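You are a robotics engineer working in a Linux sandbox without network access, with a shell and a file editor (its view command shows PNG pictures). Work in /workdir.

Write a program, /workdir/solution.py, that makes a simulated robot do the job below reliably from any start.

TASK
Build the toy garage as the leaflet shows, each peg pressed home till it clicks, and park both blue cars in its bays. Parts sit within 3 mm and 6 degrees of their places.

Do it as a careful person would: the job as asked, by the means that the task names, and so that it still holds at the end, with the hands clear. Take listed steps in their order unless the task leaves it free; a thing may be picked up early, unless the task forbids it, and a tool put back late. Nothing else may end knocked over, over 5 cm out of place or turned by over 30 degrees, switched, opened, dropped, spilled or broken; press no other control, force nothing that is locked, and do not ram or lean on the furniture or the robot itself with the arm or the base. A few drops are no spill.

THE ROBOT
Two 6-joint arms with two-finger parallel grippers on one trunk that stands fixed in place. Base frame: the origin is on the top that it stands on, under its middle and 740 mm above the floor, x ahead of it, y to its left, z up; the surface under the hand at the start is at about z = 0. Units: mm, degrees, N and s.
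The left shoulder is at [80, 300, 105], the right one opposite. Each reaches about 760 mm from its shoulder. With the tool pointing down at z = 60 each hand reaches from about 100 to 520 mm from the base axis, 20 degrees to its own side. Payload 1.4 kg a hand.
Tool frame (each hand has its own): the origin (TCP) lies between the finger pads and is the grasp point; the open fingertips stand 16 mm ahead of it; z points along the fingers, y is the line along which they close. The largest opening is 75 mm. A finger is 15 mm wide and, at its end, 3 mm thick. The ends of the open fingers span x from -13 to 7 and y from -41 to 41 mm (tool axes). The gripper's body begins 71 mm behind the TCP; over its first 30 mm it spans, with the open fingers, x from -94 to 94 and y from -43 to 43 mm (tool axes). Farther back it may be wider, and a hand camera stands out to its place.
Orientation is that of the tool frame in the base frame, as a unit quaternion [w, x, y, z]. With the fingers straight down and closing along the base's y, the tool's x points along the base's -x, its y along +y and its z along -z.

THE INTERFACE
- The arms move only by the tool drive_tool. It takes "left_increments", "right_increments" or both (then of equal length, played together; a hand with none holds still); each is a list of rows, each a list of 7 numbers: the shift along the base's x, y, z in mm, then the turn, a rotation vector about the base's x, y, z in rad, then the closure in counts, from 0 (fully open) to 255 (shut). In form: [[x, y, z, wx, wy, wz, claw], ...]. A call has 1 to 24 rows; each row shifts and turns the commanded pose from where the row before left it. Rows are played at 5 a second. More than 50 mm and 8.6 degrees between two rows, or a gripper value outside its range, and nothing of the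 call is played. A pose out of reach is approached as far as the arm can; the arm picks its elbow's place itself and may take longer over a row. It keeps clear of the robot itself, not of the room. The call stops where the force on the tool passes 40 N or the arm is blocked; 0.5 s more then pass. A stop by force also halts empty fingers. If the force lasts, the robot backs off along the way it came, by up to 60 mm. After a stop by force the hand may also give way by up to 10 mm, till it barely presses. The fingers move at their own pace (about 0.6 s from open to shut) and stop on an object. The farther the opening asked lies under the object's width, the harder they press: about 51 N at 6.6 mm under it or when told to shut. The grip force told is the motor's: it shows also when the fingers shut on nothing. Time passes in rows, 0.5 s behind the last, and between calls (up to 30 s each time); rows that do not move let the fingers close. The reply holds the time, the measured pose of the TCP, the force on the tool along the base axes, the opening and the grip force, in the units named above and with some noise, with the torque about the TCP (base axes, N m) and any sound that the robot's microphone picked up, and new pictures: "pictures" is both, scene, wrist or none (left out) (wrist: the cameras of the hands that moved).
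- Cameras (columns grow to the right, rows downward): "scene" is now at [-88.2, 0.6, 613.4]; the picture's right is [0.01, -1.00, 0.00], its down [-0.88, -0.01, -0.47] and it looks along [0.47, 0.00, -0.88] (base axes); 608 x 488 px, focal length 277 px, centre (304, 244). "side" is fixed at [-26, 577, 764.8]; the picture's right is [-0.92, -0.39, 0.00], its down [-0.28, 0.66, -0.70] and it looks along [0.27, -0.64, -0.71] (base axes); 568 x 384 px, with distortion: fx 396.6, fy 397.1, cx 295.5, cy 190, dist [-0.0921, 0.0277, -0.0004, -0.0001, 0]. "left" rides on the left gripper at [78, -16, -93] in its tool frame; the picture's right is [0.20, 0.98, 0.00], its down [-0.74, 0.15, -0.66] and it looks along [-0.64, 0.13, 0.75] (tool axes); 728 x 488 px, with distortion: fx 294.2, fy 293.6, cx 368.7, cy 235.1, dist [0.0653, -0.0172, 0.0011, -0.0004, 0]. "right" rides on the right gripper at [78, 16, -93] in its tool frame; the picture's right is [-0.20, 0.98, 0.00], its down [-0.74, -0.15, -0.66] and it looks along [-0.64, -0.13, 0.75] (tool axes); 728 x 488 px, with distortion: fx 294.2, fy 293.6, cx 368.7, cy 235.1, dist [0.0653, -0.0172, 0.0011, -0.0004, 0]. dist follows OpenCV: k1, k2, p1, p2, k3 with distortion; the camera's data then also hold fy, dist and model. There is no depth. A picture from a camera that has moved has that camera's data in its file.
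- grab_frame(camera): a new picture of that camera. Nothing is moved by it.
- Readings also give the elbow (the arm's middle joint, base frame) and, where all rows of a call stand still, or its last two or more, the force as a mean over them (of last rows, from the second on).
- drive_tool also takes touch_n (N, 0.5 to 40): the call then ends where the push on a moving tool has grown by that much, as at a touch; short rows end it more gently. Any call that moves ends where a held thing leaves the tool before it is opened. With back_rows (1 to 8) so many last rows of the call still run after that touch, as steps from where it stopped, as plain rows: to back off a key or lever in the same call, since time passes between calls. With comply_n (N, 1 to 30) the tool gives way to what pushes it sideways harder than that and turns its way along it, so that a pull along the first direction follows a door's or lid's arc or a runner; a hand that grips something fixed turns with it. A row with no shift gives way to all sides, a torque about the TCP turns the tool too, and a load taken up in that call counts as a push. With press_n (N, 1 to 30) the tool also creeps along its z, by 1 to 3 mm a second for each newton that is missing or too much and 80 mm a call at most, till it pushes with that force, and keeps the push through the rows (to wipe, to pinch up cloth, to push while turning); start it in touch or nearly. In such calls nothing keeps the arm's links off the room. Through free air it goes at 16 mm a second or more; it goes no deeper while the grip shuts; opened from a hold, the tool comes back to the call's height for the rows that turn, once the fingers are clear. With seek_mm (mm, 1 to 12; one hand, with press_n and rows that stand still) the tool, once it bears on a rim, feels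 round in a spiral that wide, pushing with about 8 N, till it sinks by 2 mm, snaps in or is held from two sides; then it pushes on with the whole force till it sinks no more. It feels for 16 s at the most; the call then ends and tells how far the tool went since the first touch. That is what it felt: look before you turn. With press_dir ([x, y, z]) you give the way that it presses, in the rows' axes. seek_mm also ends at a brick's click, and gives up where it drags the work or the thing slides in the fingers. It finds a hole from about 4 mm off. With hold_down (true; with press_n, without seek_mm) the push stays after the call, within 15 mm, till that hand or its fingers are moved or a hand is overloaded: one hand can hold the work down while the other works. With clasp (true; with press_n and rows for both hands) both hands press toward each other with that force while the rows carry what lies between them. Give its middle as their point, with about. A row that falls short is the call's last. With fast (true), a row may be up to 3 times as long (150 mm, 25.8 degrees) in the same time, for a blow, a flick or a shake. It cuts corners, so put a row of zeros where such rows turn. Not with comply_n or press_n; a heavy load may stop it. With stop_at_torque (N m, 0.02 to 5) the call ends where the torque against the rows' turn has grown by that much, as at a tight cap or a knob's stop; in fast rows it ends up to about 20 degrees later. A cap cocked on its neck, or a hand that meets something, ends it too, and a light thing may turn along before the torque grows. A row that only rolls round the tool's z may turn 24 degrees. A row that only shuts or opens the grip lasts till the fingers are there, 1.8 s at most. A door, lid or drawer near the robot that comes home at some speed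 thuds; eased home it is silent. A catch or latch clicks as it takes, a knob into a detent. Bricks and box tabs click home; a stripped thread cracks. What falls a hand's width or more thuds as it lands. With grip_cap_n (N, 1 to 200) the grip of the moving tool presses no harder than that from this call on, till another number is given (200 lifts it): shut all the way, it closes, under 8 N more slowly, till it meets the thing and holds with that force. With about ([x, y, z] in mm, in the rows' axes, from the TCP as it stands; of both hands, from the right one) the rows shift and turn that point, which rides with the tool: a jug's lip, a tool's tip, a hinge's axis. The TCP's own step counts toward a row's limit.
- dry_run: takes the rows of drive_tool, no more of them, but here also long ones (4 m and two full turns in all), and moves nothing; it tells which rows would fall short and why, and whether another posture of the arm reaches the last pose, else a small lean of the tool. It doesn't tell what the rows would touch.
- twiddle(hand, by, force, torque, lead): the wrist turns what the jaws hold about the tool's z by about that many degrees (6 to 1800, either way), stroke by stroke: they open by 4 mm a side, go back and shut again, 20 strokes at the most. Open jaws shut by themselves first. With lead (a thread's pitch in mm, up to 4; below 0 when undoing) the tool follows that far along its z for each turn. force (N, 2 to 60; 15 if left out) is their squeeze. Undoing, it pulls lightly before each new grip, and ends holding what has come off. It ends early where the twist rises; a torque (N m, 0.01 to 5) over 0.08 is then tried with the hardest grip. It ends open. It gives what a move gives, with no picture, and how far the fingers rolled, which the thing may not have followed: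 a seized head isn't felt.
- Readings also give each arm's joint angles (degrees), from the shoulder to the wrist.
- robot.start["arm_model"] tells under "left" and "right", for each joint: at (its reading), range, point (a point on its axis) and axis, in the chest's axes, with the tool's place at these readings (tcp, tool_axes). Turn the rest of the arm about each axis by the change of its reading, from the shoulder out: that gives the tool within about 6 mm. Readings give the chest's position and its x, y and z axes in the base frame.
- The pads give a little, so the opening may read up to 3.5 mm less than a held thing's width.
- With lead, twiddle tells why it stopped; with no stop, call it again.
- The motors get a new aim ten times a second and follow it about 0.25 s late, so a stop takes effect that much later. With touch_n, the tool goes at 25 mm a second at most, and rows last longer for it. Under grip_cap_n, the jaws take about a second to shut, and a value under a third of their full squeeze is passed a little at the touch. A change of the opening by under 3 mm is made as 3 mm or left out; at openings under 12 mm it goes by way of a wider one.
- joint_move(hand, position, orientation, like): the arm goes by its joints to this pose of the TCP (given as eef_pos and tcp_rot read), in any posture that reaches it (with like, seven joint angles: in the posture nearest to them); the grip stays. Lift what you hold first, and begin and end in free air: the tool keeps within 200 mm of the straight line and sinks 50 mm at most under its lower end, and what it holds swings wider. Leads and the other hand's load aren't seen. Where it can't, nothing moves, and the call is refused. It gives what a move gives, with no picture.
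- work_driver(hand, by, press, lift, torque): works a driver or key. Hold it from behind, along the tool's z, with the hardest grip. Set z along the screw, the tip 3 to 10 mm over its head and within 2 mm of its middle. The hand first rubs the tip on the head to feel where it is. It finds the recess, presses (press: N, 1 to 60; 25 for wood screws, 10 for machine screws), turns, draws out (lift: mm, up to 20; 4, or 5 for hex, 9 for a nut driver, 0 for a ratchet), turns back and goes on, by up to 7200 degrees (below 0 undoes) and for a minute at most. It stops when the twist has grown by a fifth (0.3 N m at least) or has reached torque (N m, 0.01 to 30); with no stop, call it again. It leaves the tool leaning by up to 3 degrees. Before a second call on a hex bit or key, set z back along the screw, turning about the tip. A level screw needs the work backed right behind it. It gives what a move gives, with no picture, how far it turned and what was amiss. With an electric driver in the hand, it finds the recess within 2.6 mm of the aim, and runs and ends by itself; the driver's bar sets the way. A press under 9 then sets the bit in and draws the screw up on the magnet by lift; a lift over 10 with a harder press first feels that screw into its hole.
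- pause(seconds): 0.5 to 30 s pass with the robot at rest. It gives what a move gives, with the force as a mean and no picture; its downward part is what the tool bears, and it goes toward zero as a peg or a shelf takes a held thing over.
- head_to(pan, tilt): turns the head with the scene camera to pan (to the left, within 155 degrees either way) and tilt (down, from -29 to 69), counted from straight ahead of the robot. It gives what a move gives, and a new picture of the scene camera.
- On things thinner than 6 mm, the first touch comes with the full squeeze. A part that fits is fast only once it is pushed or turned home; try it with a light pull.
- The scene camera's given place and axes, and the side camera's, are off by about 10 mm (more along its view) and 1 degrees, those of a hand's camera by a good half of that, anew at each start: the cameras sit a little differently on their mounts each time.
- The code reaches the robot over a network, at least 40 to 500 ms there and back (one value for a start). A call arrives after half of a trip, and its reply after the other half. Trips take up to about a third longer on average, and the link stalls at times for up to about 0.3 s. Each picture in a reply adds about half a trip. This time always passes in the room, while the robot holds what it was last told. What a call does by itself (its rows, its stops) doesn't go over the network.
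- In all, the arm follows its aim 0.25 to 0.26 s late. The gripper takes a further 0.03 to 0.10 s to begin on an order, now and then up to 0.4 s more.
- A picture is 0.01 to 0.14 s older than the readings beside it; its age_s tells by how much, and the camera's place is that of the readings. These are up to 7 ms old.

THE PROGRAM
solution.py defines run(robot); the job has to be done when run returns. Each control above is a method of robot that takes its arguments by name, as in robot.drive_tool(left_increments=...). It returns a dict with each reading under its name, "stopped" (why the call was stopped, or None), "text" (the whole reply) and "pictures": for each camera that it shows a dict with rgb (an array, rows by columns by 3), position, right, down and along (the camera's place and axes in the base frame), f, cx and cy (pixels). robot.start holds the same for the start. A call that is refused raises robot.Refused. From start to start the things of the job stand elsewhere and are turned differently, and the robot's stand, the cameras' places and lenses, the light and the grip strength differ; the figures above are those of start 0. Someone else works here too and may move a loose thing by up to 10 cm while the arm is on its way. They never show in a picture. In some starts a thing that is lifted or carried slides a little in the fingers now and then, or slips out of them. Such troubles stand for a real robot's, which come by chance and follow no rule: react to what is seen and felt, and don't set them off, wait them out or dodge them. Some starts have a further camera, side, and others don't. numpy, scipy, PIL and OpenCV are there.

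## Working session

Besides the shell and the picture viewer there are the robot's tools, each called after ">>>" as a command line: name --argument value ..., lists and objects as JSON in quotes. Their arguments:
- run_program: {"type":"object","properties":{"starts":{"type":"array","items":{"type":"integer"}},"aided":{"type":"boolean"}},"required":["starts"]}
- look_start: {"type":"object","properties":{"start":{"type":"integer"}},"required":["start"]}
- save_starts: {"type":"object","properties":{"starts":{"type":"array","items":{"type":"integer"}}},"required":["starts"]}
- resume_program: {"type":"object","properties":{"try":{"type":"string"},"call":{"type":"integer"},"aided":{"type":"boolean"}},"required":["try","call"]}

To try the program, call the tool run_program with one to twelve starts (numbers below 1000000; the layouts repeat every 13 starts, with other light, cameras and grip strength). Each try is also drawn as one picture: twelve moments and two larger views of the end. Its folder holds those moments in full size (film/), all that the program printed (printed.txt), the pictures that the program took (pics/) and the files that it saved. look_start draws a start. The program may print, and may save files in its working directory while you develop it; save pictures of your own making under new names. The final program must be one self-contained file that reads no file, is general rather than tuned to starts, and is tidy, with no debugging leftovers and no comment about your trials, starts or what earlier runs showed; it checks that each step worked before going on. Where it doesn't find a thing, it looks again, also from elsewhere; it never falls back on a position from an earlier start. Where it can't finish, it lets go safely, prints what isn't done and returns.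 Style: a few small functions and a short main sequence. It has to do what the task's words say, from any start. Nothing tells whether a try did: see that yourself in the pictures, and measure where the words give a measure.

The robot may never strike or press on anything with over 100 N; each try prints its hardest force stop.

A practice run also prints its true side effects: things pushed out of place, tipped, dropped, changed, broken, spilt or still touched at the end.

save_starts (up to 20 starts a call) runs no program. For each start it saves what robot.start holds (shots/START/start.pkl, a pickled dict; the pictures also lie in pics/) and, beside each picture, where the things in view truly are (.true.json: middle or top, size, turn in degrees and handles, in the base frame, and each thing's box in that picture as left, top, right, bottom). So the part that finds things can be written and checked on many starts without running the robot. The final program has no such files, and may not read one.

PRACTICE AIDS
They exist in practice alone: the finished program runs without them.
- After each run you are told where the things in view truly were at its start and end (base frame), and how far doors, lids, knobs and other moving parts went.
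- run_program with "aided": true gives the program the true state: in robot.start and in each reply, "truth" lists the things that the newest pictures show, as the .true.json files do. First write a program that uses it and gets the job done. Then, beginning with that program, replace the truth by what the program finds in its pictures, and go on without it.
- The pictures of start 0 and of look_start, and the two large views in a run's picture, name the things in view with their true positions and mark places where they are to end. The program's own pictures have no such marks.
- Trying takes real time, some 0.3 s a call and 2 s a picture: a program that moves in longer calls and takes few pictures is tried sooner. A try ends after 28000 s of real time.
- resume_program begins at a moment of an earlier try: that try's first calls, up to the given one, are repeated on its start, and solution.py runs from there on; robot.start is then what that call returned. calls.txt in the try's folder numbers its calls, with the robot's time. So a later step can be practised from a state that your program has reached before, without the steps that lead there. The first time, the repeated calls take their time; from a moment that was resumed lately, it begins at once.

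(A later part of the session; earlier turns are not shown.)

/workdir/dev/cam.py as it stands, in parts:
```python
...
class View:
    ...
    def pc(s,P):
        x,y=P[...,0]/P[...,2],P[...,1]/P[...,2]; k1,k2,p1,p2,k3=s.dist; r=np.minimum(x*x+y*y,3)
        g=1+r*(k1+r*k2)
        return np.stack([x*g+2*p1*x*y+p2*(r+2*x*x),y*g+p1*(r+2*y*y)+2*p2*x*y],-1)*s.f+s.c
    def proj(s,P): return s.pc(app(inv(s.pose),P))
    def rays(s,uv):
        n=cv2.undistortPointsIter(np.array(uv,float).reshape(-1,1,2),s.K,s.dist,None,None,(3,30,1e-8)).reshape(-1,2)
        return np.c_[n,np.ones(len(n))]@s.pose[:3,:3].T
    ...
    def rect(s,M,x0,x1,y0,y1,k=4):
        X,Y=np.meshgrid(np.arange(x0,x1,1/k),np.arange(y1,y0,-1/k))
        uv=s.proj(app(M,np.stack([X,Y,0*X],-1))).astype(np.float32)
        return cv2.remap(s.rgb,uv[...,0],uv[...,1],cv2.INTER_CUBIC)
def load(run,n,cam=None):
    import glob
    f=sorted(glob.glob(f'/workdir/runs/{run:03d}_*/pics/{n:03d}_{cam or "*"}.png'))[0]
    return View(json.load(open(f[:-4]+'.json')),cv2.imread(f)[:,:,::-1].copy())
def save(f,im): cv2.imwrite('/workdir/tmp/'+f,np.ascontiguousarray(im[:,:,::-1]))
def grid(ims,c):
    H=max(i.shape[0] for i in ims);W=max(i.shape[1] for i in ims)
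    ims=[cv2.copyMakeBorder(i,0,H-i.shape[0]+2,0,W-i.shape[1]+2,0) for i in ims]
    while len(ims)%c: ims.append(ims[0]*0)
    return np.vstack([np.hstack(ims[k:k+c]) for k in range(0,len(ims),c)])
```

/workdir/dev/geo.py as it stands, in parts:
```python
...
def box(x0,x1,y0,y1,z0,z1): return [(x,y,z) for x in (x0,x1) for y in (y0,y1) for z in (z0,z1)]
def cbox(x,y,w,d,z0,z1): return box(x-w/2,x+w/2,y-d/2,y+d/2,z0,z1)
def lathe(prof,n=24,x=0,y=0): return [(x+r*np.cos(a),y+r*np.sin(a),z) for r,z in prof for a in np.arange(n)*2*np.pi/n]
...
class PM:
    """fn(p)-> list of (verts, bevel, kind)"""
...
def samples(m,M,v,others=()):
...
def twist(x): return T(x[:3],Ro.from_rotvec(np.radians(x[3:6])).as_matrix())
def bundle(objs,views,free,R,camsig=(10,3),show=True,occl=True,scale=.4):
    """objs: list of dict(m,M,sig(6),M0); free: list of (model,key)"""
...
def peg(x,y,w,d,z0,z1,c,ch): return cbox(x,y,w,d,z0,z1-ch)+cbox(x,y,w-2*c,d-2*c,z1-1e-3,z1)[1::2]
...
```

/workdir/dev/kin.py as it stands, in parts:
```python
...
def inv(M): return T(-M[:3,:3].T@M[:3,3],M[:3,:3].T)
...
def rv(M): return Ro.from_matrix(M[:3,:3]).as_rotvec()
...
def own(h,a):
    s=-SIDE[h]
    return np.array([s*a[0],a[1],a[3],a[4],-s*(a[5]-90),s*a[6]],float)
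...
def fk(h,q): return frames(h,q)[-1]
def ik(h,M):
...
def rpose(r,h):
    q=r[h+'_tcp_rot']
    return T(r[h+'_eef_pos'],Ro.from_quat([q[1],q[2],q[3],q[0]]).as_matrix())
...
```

```bash
cd /workdir/dev
cat > t14.py <<'E'
from kin import *
import pickle
for s in (0,11):
  L=pickle.load(open(f'../runs/008_start{s}/log.pkl','rb'))
  for h in ['right']:
    for j in (0,1,2,3):
        print(s,h,'joint',j)
        o=[]
        for k in range(71,120):
            c0,q0=L[k-1][h][0][j],ik(h,L[k-1][h][2])[j]; c1,q1=L[k][h][0][j],ik(h,L[k][h][2])[j]
            o.append((c1-q0,q1-q0,c1-q1,k))
        o.sort(); print('  '+' '.join('%.2f>%.2f'%(a,c) if abs(b)>.08 else '(%.2f)'%a for a,b,c,k in o))
E
python t14.py
```

```text
0 right joint 0
  -2.50>-0.14 -1.80>-0.10 -1.71>-0.45 -1.21>-0.27 -1.07>-0.52 -0.92>-0.46 -0.80>-0.25 -0.75>-0.35 -0.75>-0.48 -0.64>-0.49 -0.56>-0.27 (-0.54) -0.54>-0.22 -0.41>-0.14 (-0.33) -0.28>-0.04 (-0.26) (-0.06) (-0.04) -0.02>0.09 0.07>-0.04 0.08>-0.02 (0.09) (0.14) (0.19) (0.20) (0.21) (0.24) (0.26) 0.26>0.06 (0.27) (0.43) 0.43>0.21 0.49>0.19 0.53>0.35 0.62>0.41 0.63>0.41 0.67>0.54 0.70>0.37 0.71>0.38 0.72>0.40 0.73>0.41 0.78>0.48 0.82>0.40 1.00>0.55 1.47>0.43 1.62>0.27 1.91>0.50 2.09>0.38
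0 right joint 1
  -2.39>-1.56 -2.26>-1.48 -2.05>-1.73 -1.82>-1.22 -1.74>-1.34 -1.52>-1.28 -1.14>-1.31 (-0.92) (-0.90) -0.88>-0.73 (-0.80) -0.78>-0.88 (-0.71) -0.61>-0.42 (-0.53) (-0.52) -0.47>-0.36 -0.31>-0.40 (-0.05) -0.02>0.07 (-0.02) (0.05) (0.06) 0.09>0.30 (0.10) (0.12) (0.13) 0.15>-0.00 0.20>0.02 0.25>0.17 (0.26) (0.35) 0.47>0.30 (0.69) (0.73) (0.74) 0.76>0.86 (0.80) (0.83) (0.90) (0.94) (1.04) (1.17) 1.40>1.24 1.66>1.45 1.82>1.00 1.96>1.33 1.97>1.02 2.52>1.52
0 right joint 2
  -2.08>-0.84 -2.02>-1.09 -1.68>-1.18 (-1.38) -1.33>-1.23 -1.28>-0.70 -1.25>-1.40 (-1.05) -1.04>-1.19 -0.95>-0.69 -0.93>-1.04 -0.83>-0.98 -0.78>-0.45 -0.77>-0.53 -0.68>-0.56 -0.66>-0.54 -0.65>-0.74 -0.59>-0.45 (-0.55) -0.53>-0.74 (-0.46) -0.43>-0.70 -0.39>-0.21 (-0.36) -0.33>-0.48 -0.26>-0.39 (-0.23) -0.22>0.16 -0.20>-0.48 -0.14>-0.29 (-0.12) (-0.11) (-0.08) (-0.05) -0.01>0.11 0.12>0.28 0.16>-0.16 0.18>-0.11 (0.22) (0.25) 0.29>0.19 0.47>0.28 0.53>0.36 0.97>0.40 1.00>1.09 (1.43) 1.48>0.24 1.68>0.61 3.13>0.94
0 right joint 3
  -3.14>-0.99 -1.64>-1.42 -1.57>-0.69 (-1.27) -1.23>-1.08 -1.13>-0.85 -0.96>-0.67 -0.90>-0.70 -0.83>-0.97 -0.83>-0.37 (-0.82) -0.79>-0.62 -0.73>-0.85 -0.71>-0.37 -0.68>-0.34 -0.65>-0.31 -0.54>-0.20 (-0.46) (-0.42) -0.15>-0.34 -0.00>0.10 0.12>0.35 0.14>0.29 (0.19) 0.30>0.20 0.36>0.23 (0.40) 0.47>0.33 (0.49) (0.56) 0.63>0.81 (0.64) 0.80>0.70 0.81>0.48 (0.90) 0.90>1.06 0.91>0.79 (0.92) (1.04) 1.05>0.86 1.11>1.00 1.14>0.72 1.16>0.59 1.32>1.18 1.43>1.29 1.67>1.56 1.75>0.90 1.96>1.19 2.53>1.42
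11 right joint 0
  -2.50>-0.35 -1.78>-0.22 -1.71>-0.41 -1.12>-0.61 -1.08>-0.46 -0.95>-0.46 -0.82>-0.40 -0.79>-0.39 -0.74>-0.36 -0.65>-0.38 -0.61>-0.25 -0.54>-0.27 -0.52>-0.35 -0.28>-0.19 -0.22>-0.06 -0.19>-0.02 (-0.18) (-0.08) (-0.05) -0.03>0.08 0.04>-0.10 (0.08) (0.14) (0.16) (0.21) (0.22) (0.23) 0.37>0.19 (0.41) 0.42>0.21 0.44>0.19 (0.46) 0.49>0.26 0.50>0.16 (0.54) 0.58>0.34 0.59>0.33 0.62>0.40 0.68>0.41 (0.73) 0.79>0.61 0.83>0.64 0.85>0.35 0.97>0.49 0.99>0.51 1.64>0.57 1.67>0.45 1.88>0.50 1.94>0.54
11 right joint 1
  -2.60>-1.49 -2.40>-1.81 -2.05>-1.17 -1.90>-1.73 -1.83>-1.73 (-1.80) -1.53>-1.39 (-1.19) (-1.05) (-0.96) (-0.69) (-0.68) (-0.65) (-0.47) (-0.45) (-0.42) (-0.41) (-0.38) -0.37>-0.26 (-0.31) (-0.15) (-0.09) (0.07) (0.08) 0.12>0.23 (0.12) (0.14) 0.16>0.25 0.22>0.34 (0.23) (0.26) (0.36) (0.36) 0.39>0.29 0.52>0.37 0.67>0.55 0.68>0.56 0.85>0.53 0.96>0.87 (0.96) 0.97>0.88 1.08>0.74 (1.09) 1.34>1.17 1.39>1.19 1.46>0.89 1.56>1.13 1.84>1.42 2.01>1.02
11 right joint 2
  -1.22>-1.39 -1.18>-0.86 -1.09>-0.88 -1.05>-0.89 -0.93>-0.19 (-0.80) (-0.77) -0.75>-0.25 (-0.73) (-0.72) (-0.67) -0.56>-0.16 (-0.52) -0.52>-0.67 -0.50>-0.25 (-0.47) (-0.45) (-0.41) -0.39>-0.29 -0.38>-0.46 (-0.33) -0.32>-0.42 -0.26>-0.04 -0.24>-0.11 (-0.18) -0.14>-0.34 0.06>-0.12 (0.19) (0.19) 0.22>0.39 0.23>0.12 (0.25) 0.25>0.34 (0.32) 0.34>0.25 0.49>0.33 0.65>0.78 0.70>0.62 0.82>1.08 0.91>0.76 (0.92) (0.95) 1.04>0.58 1.20>0.93 1.41>0.58 1.56>1.40 1.66>1.41 1.99>1.12 3.10>0.99
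11 right joint 3
  -3.23>-1.19 -2.00>-1.41 -1.79>-1.16 -1.55>-0.56 -1.52>-1.03 -1.50>-1.35 -1.47>-0.97 -1.42>-0.97 -1.41>-0.73 -1.24>-0.99 -1.21>-0.42 (-0.94) -0.83>-0.67 -0.82>-0.61 (-0.78) (-0.78) -0.72>-0.95 (-0.60) (-0.52) (-0.48) (-0.44) -0.37>-0.58 -0.36>-0.49 (-0.11) -0.08>0.00 (-0.06) -0.01>0.22 -0.00>0.09 0.06>-0.03 0.08>-0.02 0.11>0.23 0.25>0.09 0.27>0.15 0.30>0.14 0.38>0.54 0.43>0.55 0.53>0.32 (0.56) (0.59) 0.65>0.54 0.69>0.43 0.70>0.17 0.89>0.71 0.89>0.07 0.97>0.71 1.07>0.53 1.42>0.39 1.70>1.03 1.79>0.50
```

```bash
cd /workdir/dev && cat > t14.py <<'E'
from cam import *
import pickle
log=pickle.load(open(f'../runs/005_start0/log.pkl','rb'))
h='right'; L=[r for r in log if r.get('hand')==h and h in r.get('pictures',{})]
r=L[0]; print({k:v for k,v in r['pictures'][h].items() if k!='rgb'}); print({k:v for k,v in r.items() if k not in('pictures','text','truth','cmd')})
for r in L[:14]:
    q=own(h,r[h+'_joint angles']); C=View(r['pictures'][h]).pose; M=rpose(r,h); F=fk(h,q); A=inv(M)@C; B=inv(F)@C
    print(A[:3,3],np.degrees(rv(A)),'|',B[:3,3],np.degrees(rv(B)),'|',F[:3,3]-M[:3,3],np.degrees(rv(F@inv(M))),ik(h,M)-q,r['pictures'][h].get('age_s'))
print(r['truth'][:3])
E
python t14.py
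```

```text
{'position': array([ 191.9, -200.8,  240.8]), 'right': array([-0.62,  0.66,  0.43]), 'down': array([0.67, 0.15, 0.73]), 'along': array([ 0.41,  0.74, -0.54]), 'f': 294.2, 'cx': 368.7, 'cy': 235.1, 'fy': 293.6, 'dist': array([ 0.07, -0.02,  0.  , -0.  ,  0.  ]), 'model': 'radial', 'age_s': 0.022}
{'stopped': None, 'clock': 95.6, 'left_eef_pos': [158.4, 443.7, 214.7], 'left_tcp_rot': [0.235, -0.447, 0.854, 0.125], 'left_ft_force': [0.2, -0.1, 0.1], 'left_mean force': [0.84, -0.07, 0.99], 'left_wrist_torque': [0.0, -0.04, 0.02], 'left_gripper_width': 75.0, 'left_grip_force': 0.1, 'left_joint angles': [-55.4, -35.1, 0.0, 109.8, 74.4, 90.2, -0.1], 'left_elbow': [-15.0, 191.1, 321.1], 'right_eef_pos': [241.0, -111.2, 172.6], 'right_tcp_rot': [0.042, -0.426, 0.871, 0.241], 'right_ft_force': [0.5, 0.8, 0.8], 'right_mean force': [-0.26, 0.02, 0.5], 'right_wrist_torque': [-0.04, -0.02, 0.01], 'right_gripper_width': 75.0, 'right_grip_force': 0.2, 'right_joint angles': [32.1, -1.9, 0.0, 97.5, 75.9, 62.9, -17.9], 'right_elbow': [70.1, -294.1, 368.9], "right joints allow a turn about the tool's z of": [140.0, -100.0], 'chest position': [-0.0, 0.0, 104.9], 'chest axes': [[1.0, 0.0, 0.0], [0.0, 1.0, 0.0], [0.0, 0.0, 1.0]], 'head pan, tilt': [0.1, 57.9], 'hand': 'right', 'what': array([253.,  -2.,  12.])}
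[ 76.79  16.95 -94.37] [-29.49 -36.33  96.79] | [ 76.37  16.59 -94.25] [-29.5  -36.22  96.78] | [-0.32 -0.24  0.18] [ 0.   -0.06 -0.09] [-0.    0.16 -0.1   0.04  0.04 -0.1 ] 0.022
[ 76.57  15.84 -94.56] [-29.43 -36.28  96.75] | [ 76.81  15.71 -94.5 ] [-29.53 -36.14  96.8 ] | [0.11 0.23 0.17] [ 0.03 -0.15 -0.04] [-0.07  0.03 -0.01  0.07  0.13 -0.08] 0.031
[ 76.99  15.39 -95.03] [-29.46 -36.24  96.8 ] | [ 77.03  15.55 -94.81] [-29.55 -36.23  96.75] | [0.27 0.   0.22] [-0.03 -0.04 -0.07] [ 0.02 -0.05  0.09 -0.06  0.05 -0.04] 0.035
[ 76.98  15.62 -94.62] [-29.44 -36.23  96.68] | [ 77.12  15.51 -94.71] [-29.51 -36.18  96.67] | [ 0.01  0.11 -0.09] [ 0.01 -0.06 -0.04] [-0.03 -0.   -0.03  0.05  0.06 -0.06] 0.025
[ 77.16  15.45 -94.85] [-29.59 -36.22  96.77] | [ 77.01  15.51 -94.5 ] [-29.6  -36.24  96.8 ] | [-0.01 -0.16  0.33] [-0.03 -0.    0.03] [-0.    0.02  0.05 -0.09  0.01  0.03] 0.028
[ 76.92  15.24 -94.45] [-29.49 -36.26  96.7 ] | [ 76.78  15.33 -94.82] [-29.56 -36.35  96.74] | [ 0.13 -0.11 -0.55] [-0.09 -0.05  0.04] [-0.03 -0.01 -0.12  0.09  0.1   0.04] 0.04
[ 77.48  15.36 -94.63] [-29.6  -36.27  96.7 ] | [ 77.3   15.52 -94.45] [-29.53 -36.27  96.83] | [ 0.07 -0.07  0.24] [0.04 0.03 0.13] [ 0.05  0.01  0.04 -0.07 -0.06  0.18] 0.026
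[ 77.88  15.69 -94.86] [-29.46 -36.23  96.71] | [ 77.74  15.67 -94.87] [-29.52 -36.22  96.71] | [ 0.2   0.01 -0.02] [ 0.03 -0.04 -0.01] [ 0.02  0.01 -0.03  0.06  0.03  0.02] 0.038
[ 77.42  15.07 -94.62] [-29.55 -36.24  96.75] | [ 77.56  15.5  -94.26] [-29.6  -36.22  96.85] | [-0.02  0.27  0.52] [ 0.05 -0.08  0.06] [-0.06  0.02  0.07 -0.    0.02  0.01] 0.026
[ 77.21  16.78 -94.57] [-29.58 -36.15  96.77] | [ 77.06  16.88 -94.55] [-29.55 -36.2   96.77] | [-0.13 -0.08 -0.03] [0.04 0.02 0.02] [ 0.01  0.04 -0.05  0.02 -0.05  0.03] 0.037
[ 77.48  17.16 -94.25] [-29.55 -36.28  96.75] | [ 77.49  17.04 -94.38] [-29.49 -36.18  96.86] | [0.17 0.15 0.06] [-0.03 -0.13  0.04] [-0.06  0.    0.05  0.03  0.11 -0.01] 0.049
[ 76.79  16.2  -94.71] [-29.54 -36.14  96.72] | [ 76.89  16.18 -94.21] [-29.47 -36.2   96.73] | [-0.1   0.2   0.51] [0.06 0.04 0.05] [-0.   -0.01  0.13 -0.08 -0.07  0.04] 0.041
[ 76.65  16.55 -94.26] [-29.57 -36.15  96.69] | [ 76.84  16.61 -94.37] [-29.51 -36.13  96.8 ] | [0.25 0.14 0.1 ] [-0.02 -0.09  0.06] [-0.01 -0.04  0.04  0.02  0.06  0.09] 0.029
[ 77.76  16.89 -94.49] [-29.48 -36.25  96.76] | [ 77.49  16.81 -94.66] [-29.46 -36.16  96.78] | [-0.17  0.03 -0.07] [-0.06 -0.04 -0.03] [-0.06  0.   -0.01 -0.02  0.08 -0.08] 0.044
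[{'name': 'garage base', 'centre': [253.0, -2.0, 12.0], 'size': [280.0, 170.0, 24.0], 'yaw': 46.0, 'tilt': 0, 'foot_top_z': [0.0, 24.0]}, {'name': 'parking deck', 'centre': [399.0, 291.0, 25.0], 'size': [150.0, 164.0, 22.0], 'yaw': -90.0, 'tilt': 0, 'foot_top_z': [14.0, 36.0]}, {'name': 'mini coupe', 'centre': [240.0, -250.0, 17.0], 'size': [66.0, 32.0, 26.0], 'yaw': -90.0, 'tilt': 0, 'foot_top_z': [4.0, 30.0]}]
```

```bash
cd /workdir/dev && cat > t15.py <<'E'
import os; os.environ['OMP_NUM_THREADS']='1'; os.environ['OPENBLAS_NUM_THREADS']='1'
from geo import *
import pickle, t5
V,CF,NOM=pickle.load(open('../tmp/fing.pkl','rb'))
def campose(s,h,q,tcp,x): return T([60,300*SIDE[h],0])@twist(x[6:12])@T([-60,-300*SIDE[h],0])@fk(h,q+x[:6])@inv(fk(h,q))@tcp@twist(x[12:18])@CF[s,h]
if __name__=='__main__':
  cal={}
  for s,L in t5.data.items():
    for h in SIDE:
        D=[d for d in L if d['h']==h]
        if len(D)<8: continue
        sig=np.r_[[3]*6,15,15,15,1,1,.001,.3,.3,.3,.1,.1,.1]
        def err(x):
            E=[]
            for d in D:
                t=d['true']; Dm=campose(s,h,d['q'],d['tcp'],x*sig)@inv(t); a=app(t,[0,0,200]); E.append(np.r_[(app(Dm,a)-a)/.5,np.degrees(rv(Dm))/.15])
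            return np.array(E)
        r=least_squares(lambda x:np.r_[err(x).ravel(),x],np.zeros(18),loss='soft_l1'); D=[d for d,e in zip(D,err(r.x)) if abs(e).max()<12]
        r=least_squares(lambda x:np.r_[err(x).ravel(),x],r.x); cal[s,h]=r.x*sig; print(s,h,len(D),cal[s,h],err(r.x).std(0))
  pickle.dump(cal,open('../tmp/cal2.pkl','wb'))
E
python t15.py
cat > t16.py <<'E'
from t15 import *
cal=pickle.load(open('../tmp/cal2.pkl','rb'))
def cview(s,h,r):
    v=View(r['pictures'][h]); v.pose=campose(s,h,own(h,r[h+'_joint angles']),rpose(r,h),cal[s,h]); v.read=v.pose.copy()
    w=r[h+'_gripper_width']; m=np.zeros(v.rgb.shape[:2],np.uint8)
    for sg in (-1,1):
        P=np.r_[V,[[-60,0,-55],[7,25,-70],[7,0,-70]]]*[1,sg,1]+[0,sg*w/2,0]
        cv2.fillConvexPoly(m,cv2.convexHull(v.pc(app(inv(CF[s,h]),P)).round().astype(np.int32)),1)
    m[380:]=1; v.mask=cv2.dilate(m,np.ones((5,5)))>0
    return v
def zoom(v,c,rad,k=480):
    z=c-v.pose[:3,3]; z/=np.linalg.norm(z); x=np.cross(z,[0,0,1]); x/=np.linalg.norm(x); y=np.cross(x,z)
    M=T(c,np.c_[x,y,-z]); return v.rect(M,-rad,rad,-rad,rad,k/2/rad),M
def seen(v,c,m=30):
    if app(inv(v.pose),c)[2]<40: return False
    u=v.proj(c); return m<u[0]<728-m and m<u[1]<488-m and not v.mask[int(u[1]),int(u[0])]
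def logviews(s,h,runs):
    out=[]
    for run in runs:
        log=pickle.load(open(f'../runs/{run:03d}_start{s}/log.pkl','rb'))
        out+=[cview(s,h,r) for r in log if h in r.get('pictures',{}) and not r.get('stopped')]
    return out
if __name__=='__main__':
    vs=logviews(0,'right',(4,5)); ims=[]
    for c,rad in (([361,-336,12],32),([400,-392,27],32),([400,-218,38],40),([330,-392,36],40),([328,-234,9],52),([240,-250,17],42)):
        c=np.array(c,float); L=sorted([v for v in vs if seen(v,c)],key=lambda v:np.linalg.norm(v.pose[:3,3]-c))
        ims+=[zoom(v,c,rad,270)[0] for v in L[:7]]
    save('m.png',grid(ims,7))
E
python t16.py
```

```text
0 left 15 [  0.27   0.17  -0.38  -3.34  -0.82  -6.15 -13.22   5.61  -0.77   0.8   -0.88  -0.    -0.13   0.2   -0.18   0.03  -0.12  -0.02] [0.83 1.13 0.63 1.18 1.05 1.01]
0 right 16 [  0.73   0.01  -2.54   3.31   1.22   0.19  12.6   -7.67 -12.67  -1.18  -1.16   0.     0.26  -0.21  -0.55   0.04  -0.22   0.02] [2.09 2.37 0.89 1.17 1.29 1.15]
2 left 15 [ 0.34  0.26  0.02  2.49  0.08 -0.59  9.4  -0.7  -3.67  0.3  -0.72  0.    0.17  0.17 -0.3  -0.03 -0.22 -0.02] [0.89 1.11 1.02 0.8  1.14 1.11]
11 right 12 [-0.67 -0.82 -1.82  1.73  1.66  3.44 -1.7  -4.26 -8.97 -0.55  0.42 -0.    0.04 -0.09 -0.12  0.2  -0.19  0.01] [0.63 0.63 0.83 0.92 1.28 1.37]
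6 left 15 [  0.17  -0.43  -1.45   4.69   0.8    0.61  13.28  -1.92 -10.93  -0.09  -0.08   0.    -0.    -0.03  -0.12  -0.    -0.05   0.  ] [1.26 1.23 0.75 0.56 1.   1.45]
```

View /workdir/tmp/m.png

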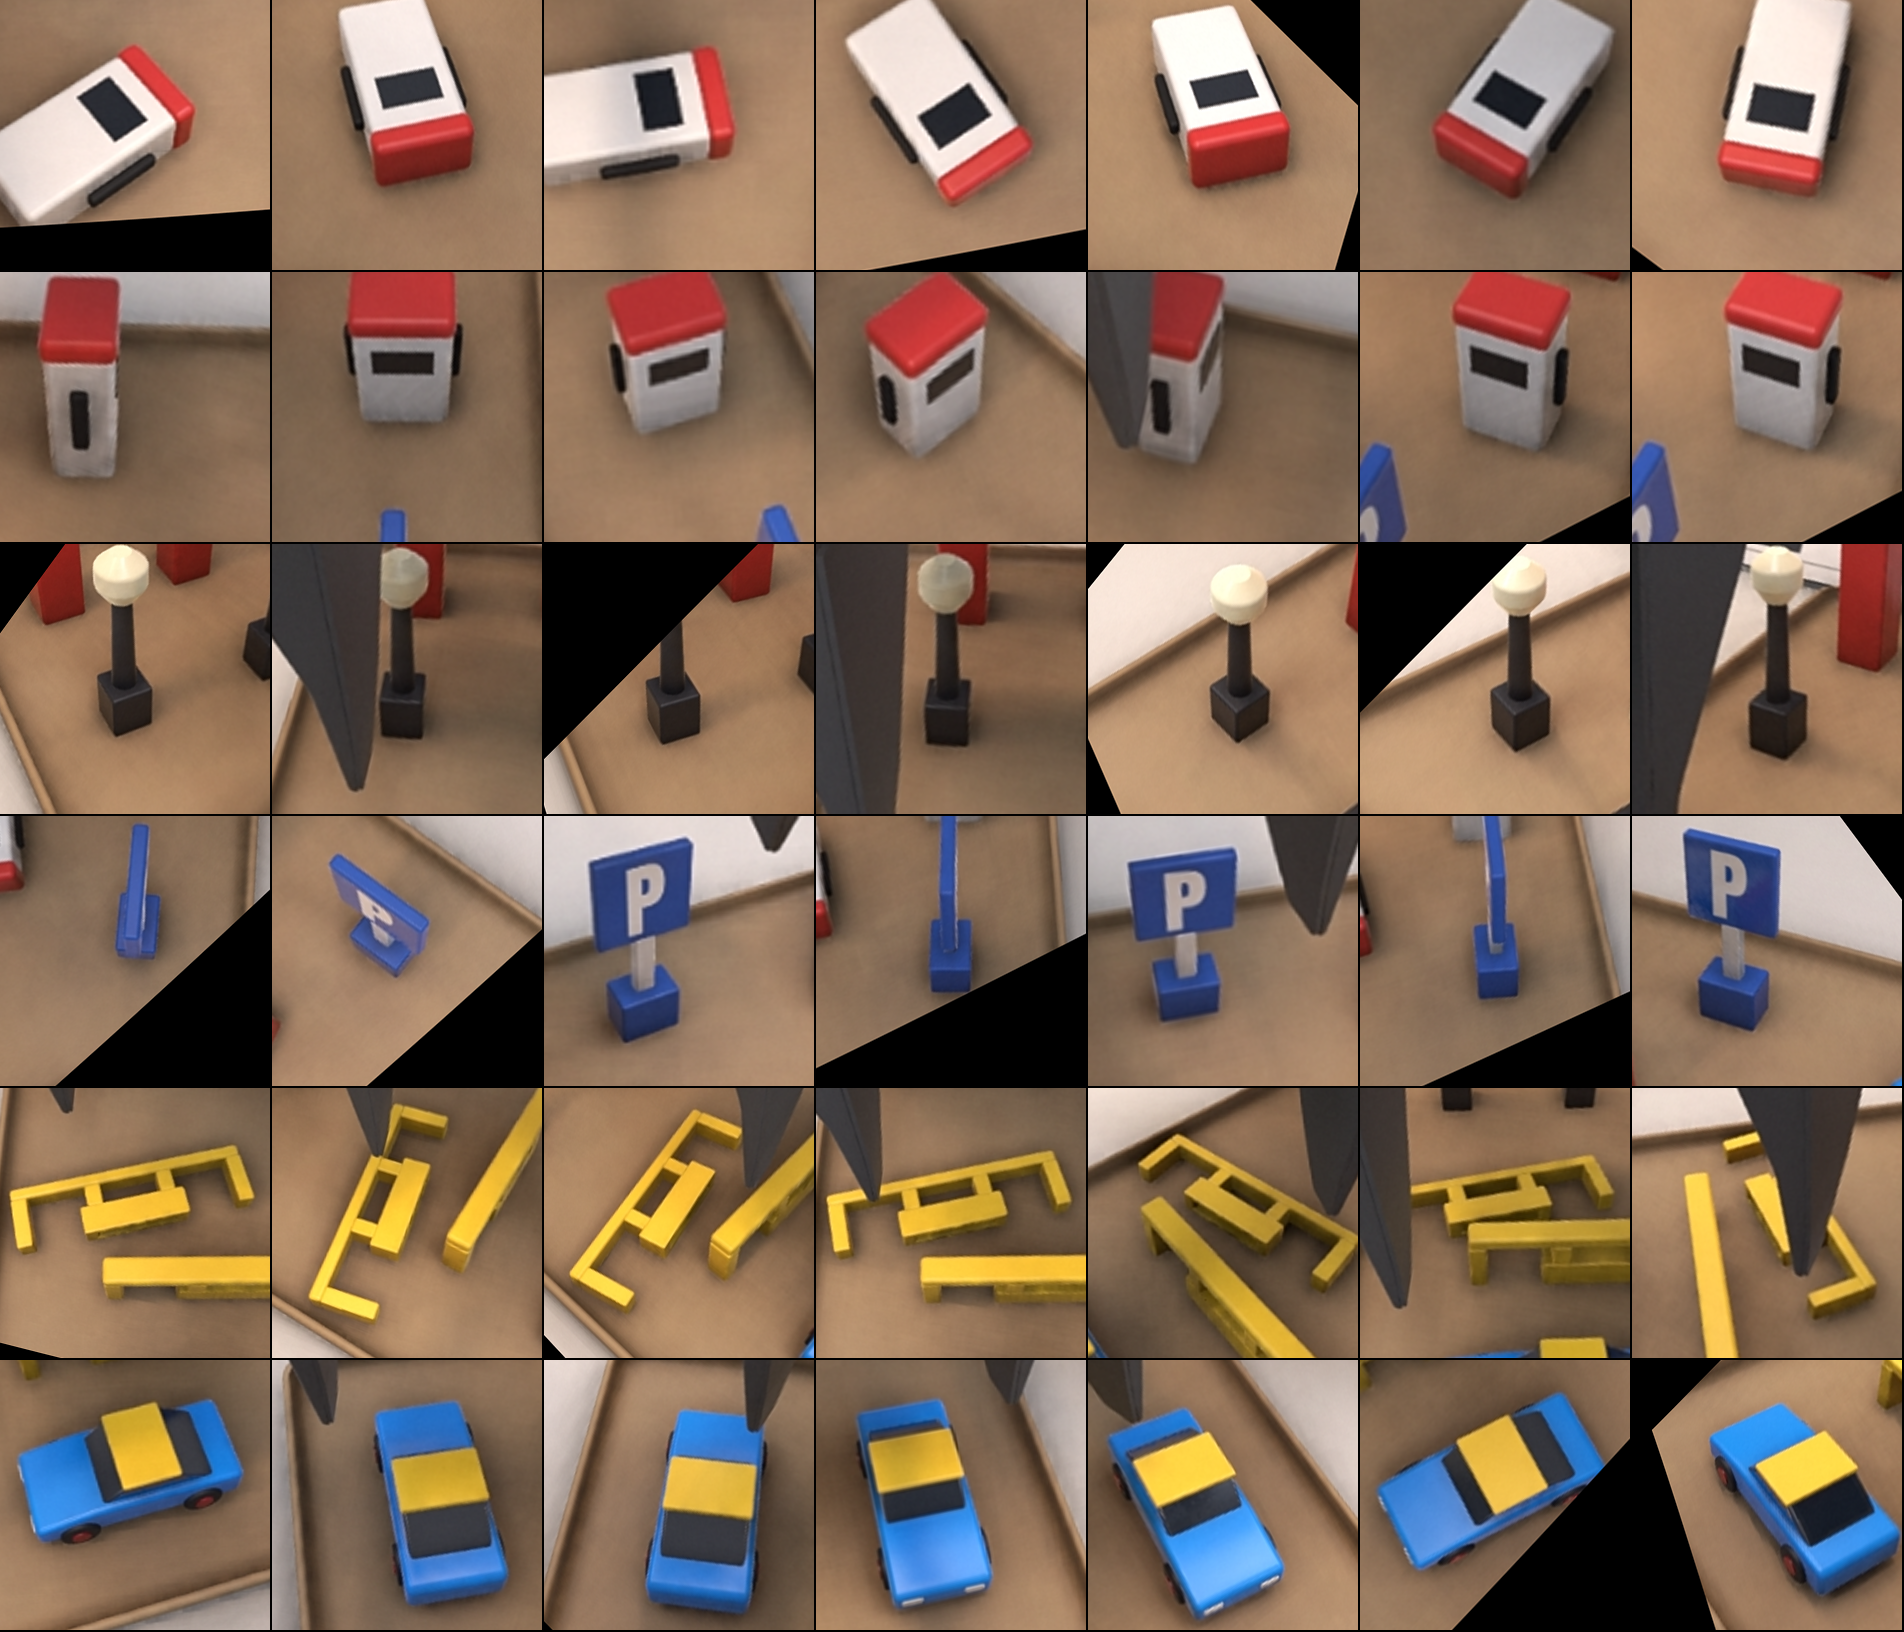

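```bash
cd /workdir/dev && sed -i "s/loss='soft_l1'); D=\[d for d,e in zip(D,err(r.x)) if abs(e).max()<12\]/loss='soft_l1'); r=least_squares(lambda x:np.r_[err(x).ravel(),x],r.x,loss='cauchy',f_scale=2); D=[d for d,e in zip(D,err(r.x)) if abs(e).max()<6]/" t15.py && python t15.py
cat > models.py <<'E'
from geo import *
def pillar(p): return [(cbox(0,0,p['w'],p['w'],0,p['h']),p['bev'],''),(lathe([(p['r'],p['h']),(p['r'],p['h2']),(p['r2'],p['h3'])]),0,'')]
def pump(p):
    S=[(cbox(0,0,p['w'],p['d'],0,p['h']),p['bev'],''),(cbox(0,0,p['cw'],p['cd'],p['h'],p['H']),p['cbev'],'')]
    for s in (-1,1):
        S.append((box(s*(p['w']/2-.5),s*p['nx'],-p['nw']/2,p['nw']/2,p['n0'],p['n1']),p['nbev'],''))
        S.append((box(-p['dw']/2,p['dw']/2,s*p['d']/2,s*(p['d']/2+.02),p['d0'],p['d1']),0,'decal'))
    return S
def lamp(p): return [(cbox(0,0,p['w'],p['w'],0,p['h']),p['bev'],''),(lathe([(p['r0'],p['h']),(p['r1'],p['z1'])]),0,''),(lathe([(p['r2'],p['z1']),(p['r3'],p['z3']),(p['r4'],p['z4']),(p['r5'],p['z5'])]),0,'')]
def sign(p): return [(cbox(0,0,p['w'],p['d'],0,p['h']),p['bev'],''),(cbox(0,0,p['pw'],p['pd'],p['h'],p['z1']),0,''),(cbox(0,0,p['t'],p['W'],p['z1'],p['H']),p['bev2'],'')]
def rail(p):
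    S=[(cbox(0,0,p['bl'],p['bw'],0,p['bh']),p['bev'],''),(cbox(0,0,p['L'],p['rw'],p['z1'],p['H']),p['bev'],'')]
    for s in (-1,1): S+=[(cbox(s*p['sx'],0,p['sl'],p['sw'],p['bh'],p['z1']),p['bev'],''),(cbox(s*p['ex'],0,p['el'],p['ew'],p['e0'],p['z1']),p['bev'],'')]
    return S
def prism(xz,w): return [(x,s*w/2,z) for x,z in xz for s in (-1,1)]
def car(p):
    S=[(prism([(-p['L']/2,p['z0']),(p['L']/2,p['z0']),(p['L']/2,p['zr']),(p['xb'],p['zb']),(-p['L']/2,p['zf'])],p['w']),p['bev'],''),
       (prism([(p['c0'],p['zb']-.3),(p['c1'],p['zb']-.3),(p['c2'],p['zc']),(p['c3'],p['zc'])],p['cw']),p['cbev'],''),(box(p['r0'],p['r1'],-p['rw']/2,p['rw']/2,p['zc'],p['H']),.4,'')]
    for x in (p['w0'],p['w1']):
        for s in (-1,1): S.append(([(x+p['wr']*np.cos(a),s*y,p['wz']+p['wr']*np.sin(a)) for y in (12,p['wy']) for a in np.arange(16)*np.pi/8],.5,''))
    return S
def ramp(p):
    S=[(prism([(-p['L']/2,0),(p['L']/2,0),(p['L']/2,p['t']),(p['xt'],p['H']),(-p['L']/2,p['H'])],p['w']),p['bev'],'')]
    return S
def deck(p):
    z=p['z']; S=[(cbox(0,0,p['L'],p['W'],0,z),p['bev'],''),(cbox(p['dx'],0,p['dl'],p['dw'],z,p['H']),p['dbev'],'')]
    for s in (-1,1):
        S.append((peg(p['lx'],s*p['ly'],p['lw'],p['lw'],z,p['lz'],p['c'],p['ch']),0,''))
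        S.append((peg(p['rx'],s*p['ry'],p['rl'],p['rw'],z,p['rz'],p['c2'],p['ch']),0,''))
        for t in (-1,1):
            S.append((lathe([(p['hr'],z),(p['hr'],z+.02)],24,t*p['hx'],s*p['hy']),0,'decal'))
            S.append((cbox(p['bx'],s*p['by']+t*p['bw']/2,p['bl']+p['bt'],p['bt'],z,z+.02),0,'decal'))
            S.append((cbox(p['bx']+t*p['bl']/2,s*p['by'],p['bt'],p['bw']+p['bt'],z,z+.02),0,'decal'))
    S.append((peg(p['sx'],0,p['sw'],p['sd'],z,p['lz'],p['c'],p['ch']),0,''))
    return S
P0=dict(pillar=dict(w=18,h=72,bev=1,r=4,h2=80,r2=2.8,h3=82),
 pump=dict(w=23,d=15,h=39,bev=1.5,cw=24,cd=16,H=45,cbev=1.8,nx=13.5,nw=3.5,n0=16,n1=33,nbev=1.2,dw=15,d0=25,d1=34),
 lamp=dict(w=12.5,h=13,bev=.7,r0=3.6,r1=2.7,z1=54,r2=3.5,r3=7.5,z3=59,r4=7,z4=63,r5=2,z5=67),
 sign=dict(w=13,d=17,h=12,bev=.8,pw=4,pd=6,z1=35,t=4,W=28,H=63,bev2=.8),
 rail=dict(bl=38,bw=9,bh=10,bev=.5,L=90,rw=7,z1=19,H=24,sx=14,sl=5,sw=6,ex=42,el=6,ew=6,e0=0),
 car=dict(L=66,z0=4,zr=16,xb=-10,zb=17,zf=13,w=29,bev=2,c0=-12,c1=23,c2=15,c3=-4,zc=24.5,cw=26,cbev=1,r0=-4,r1=15,rw=27,H=26,w0=-20,w1=20,wr=6.5,wz=6.5,wy=16),
 ramp=dict(L=121,t=1,xt=-59,H=80,w=48,bev=.5),
 deck=dict(z=6,L=150,W=164,bev=1,dx=0,dl=56,dw=9,H=22,dbev=1,lx=-64,ly=42,lw=7,lz=15,c=1.1,ch=1.8,c2=1.1,rx=0,ry=74,rl=32,rw=4,rz=13,hr=4.5,hx=61,hy=68,bx=0,by=35,bl=74,bw=44,bt=1.5,sx=-64,sw=7,sd=11))
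E
cat > t17.py <<'E'
from t16 import *
import models
vs=[v for v in logviews(0,'right',(4,5)) if v.pose[1,3]<-150 and v.pose[2,3]<260]
print(len(vs))
M={k:PM(getattr(models,k),models.P0[k],1.5) for k in ('pillar','pump','lamp','sign','rail','car')}
def ob(k,c,yaw,tilt=None):
    H={'pillar':82,'pump':45,'lamp':67,'sign':63,'rail':24,'car':26}[k]
    X=T(c)@rot('z',yaw)@(rot('x',tilt) if tilt else np.eye(4))@T([0,0,-H/2])
    return dict(m=M[k],M=X,M0=X,sig=np.array([1,1,.1,.05,.05,1]) if not tilt else np.array([1,.2,1,1,5,.3]),k=k,c=np.array(c,float))
import sys
O=[ob('pillar',[465,y,45],-90) for y in (-218,-276,-334,-392)]+[ob('lamp',[400,y,37.5],-90) for y in (-218,-276)]+[ob('sign',[330,-392,35.5],-90),ob('pump',[400,-392,26.5],-90),ob('pump',[361,-336,11.8],-78,89),ob('rail',[294,-270,16],-90),ob('rail',[328,-234,8.5],103,90),ob('car',[240,-250,17],-90),ob('car',[242,-386,17],-132)]
def show(name='m.png'):
    ims=[]
    for o in O[3:]:
        L=sorted([v for v in vs if seen(v,o['c'])],key=lambda v:np.linalg.norm(v.pose[:3,3]-o['c']))
        for v in L[1:5:2]+L[:1]:
            rad={'pump':30,'rail':50}.get(o['k'],42); im,Z=zoom(v,o['c'],rad,310); uv=samples(o['m'],o['M'],v,[(q['m'],q['M']) for q in O if q is not o])[2]
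            d=v.rays(uv)@Z[:3,:3]; c=app(inv(Z),v.pose[:3,3]); p=c+d*(-c[2]/d[:,2])[:,None]
            for u in (p[:,:2]*[1,-1]+rad)*310/2/rad: cv2.circle(im,tuple(u.round().astype(int)),1,(0,255,255),-1)
            ims.append(im)
    save(name,grid(ims,6))
if __name__=='__main__':
    for R in (6,4): bundle(O,vs,[],R,camsig=(2,.4))
    show()
E
time python t17.py
```

```text
0 left 15 [  0.27   0.17  -0.38  -3.34  -0.82  -6.15 -13.22   5.61  -0.77   0.8   -0.88   0.    -0.13   0.2   -0.18   0.03  -0.12  -0.02] [0.83 1.13 0.63 1.18 1.05 1.01]
0 right 15 [ 0.31 -0.25 -0.28  1.25  0.98 -0.24  9.14 -5.57 -2.99 -1.1  -0.8   0.    0.16  0.03 -0.17  0.06 -0.18 -0.  ] [1.04 1.14 0.73 0.86 0.65 1.08]
2 left 15 [ 0.34  0.26  0.02  2.49  0.08 -0.59  9.4  -0.7  -3.67  0.3  -0.72  0.    0.17  0.17 -0.3  -0.03 -0.22 -0.02] [0.89 1.11 1.02 0.8  1.14 1.11]
11 right 12 [-0.67 -0.82 -1.82  1.73  1.66  3.44 -1.7  -4.26 -8.97 -0.55  0.42 -0.    0.04 -0.09 -0.12  0.2  -0.19  0.01] [0.63 0.63 0.83 0.92 1.28 1.37]
6 left 15 [  0.17  -0.43  -1.45   4.69   0.8    0.61  13.28  -1.92 -10.93  -0.09  -0.08   0.    -0.    -0.03  -0.12  -0.    -0.05   0.  ] [1.26 1.23 0.75 0.56 1.   1.45]
26
R 6 n 34280 med 1.896
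R 4 n 32255 med 1.016
real	0m12.585s
user	0m12.200s
sys	0m0.372s
```

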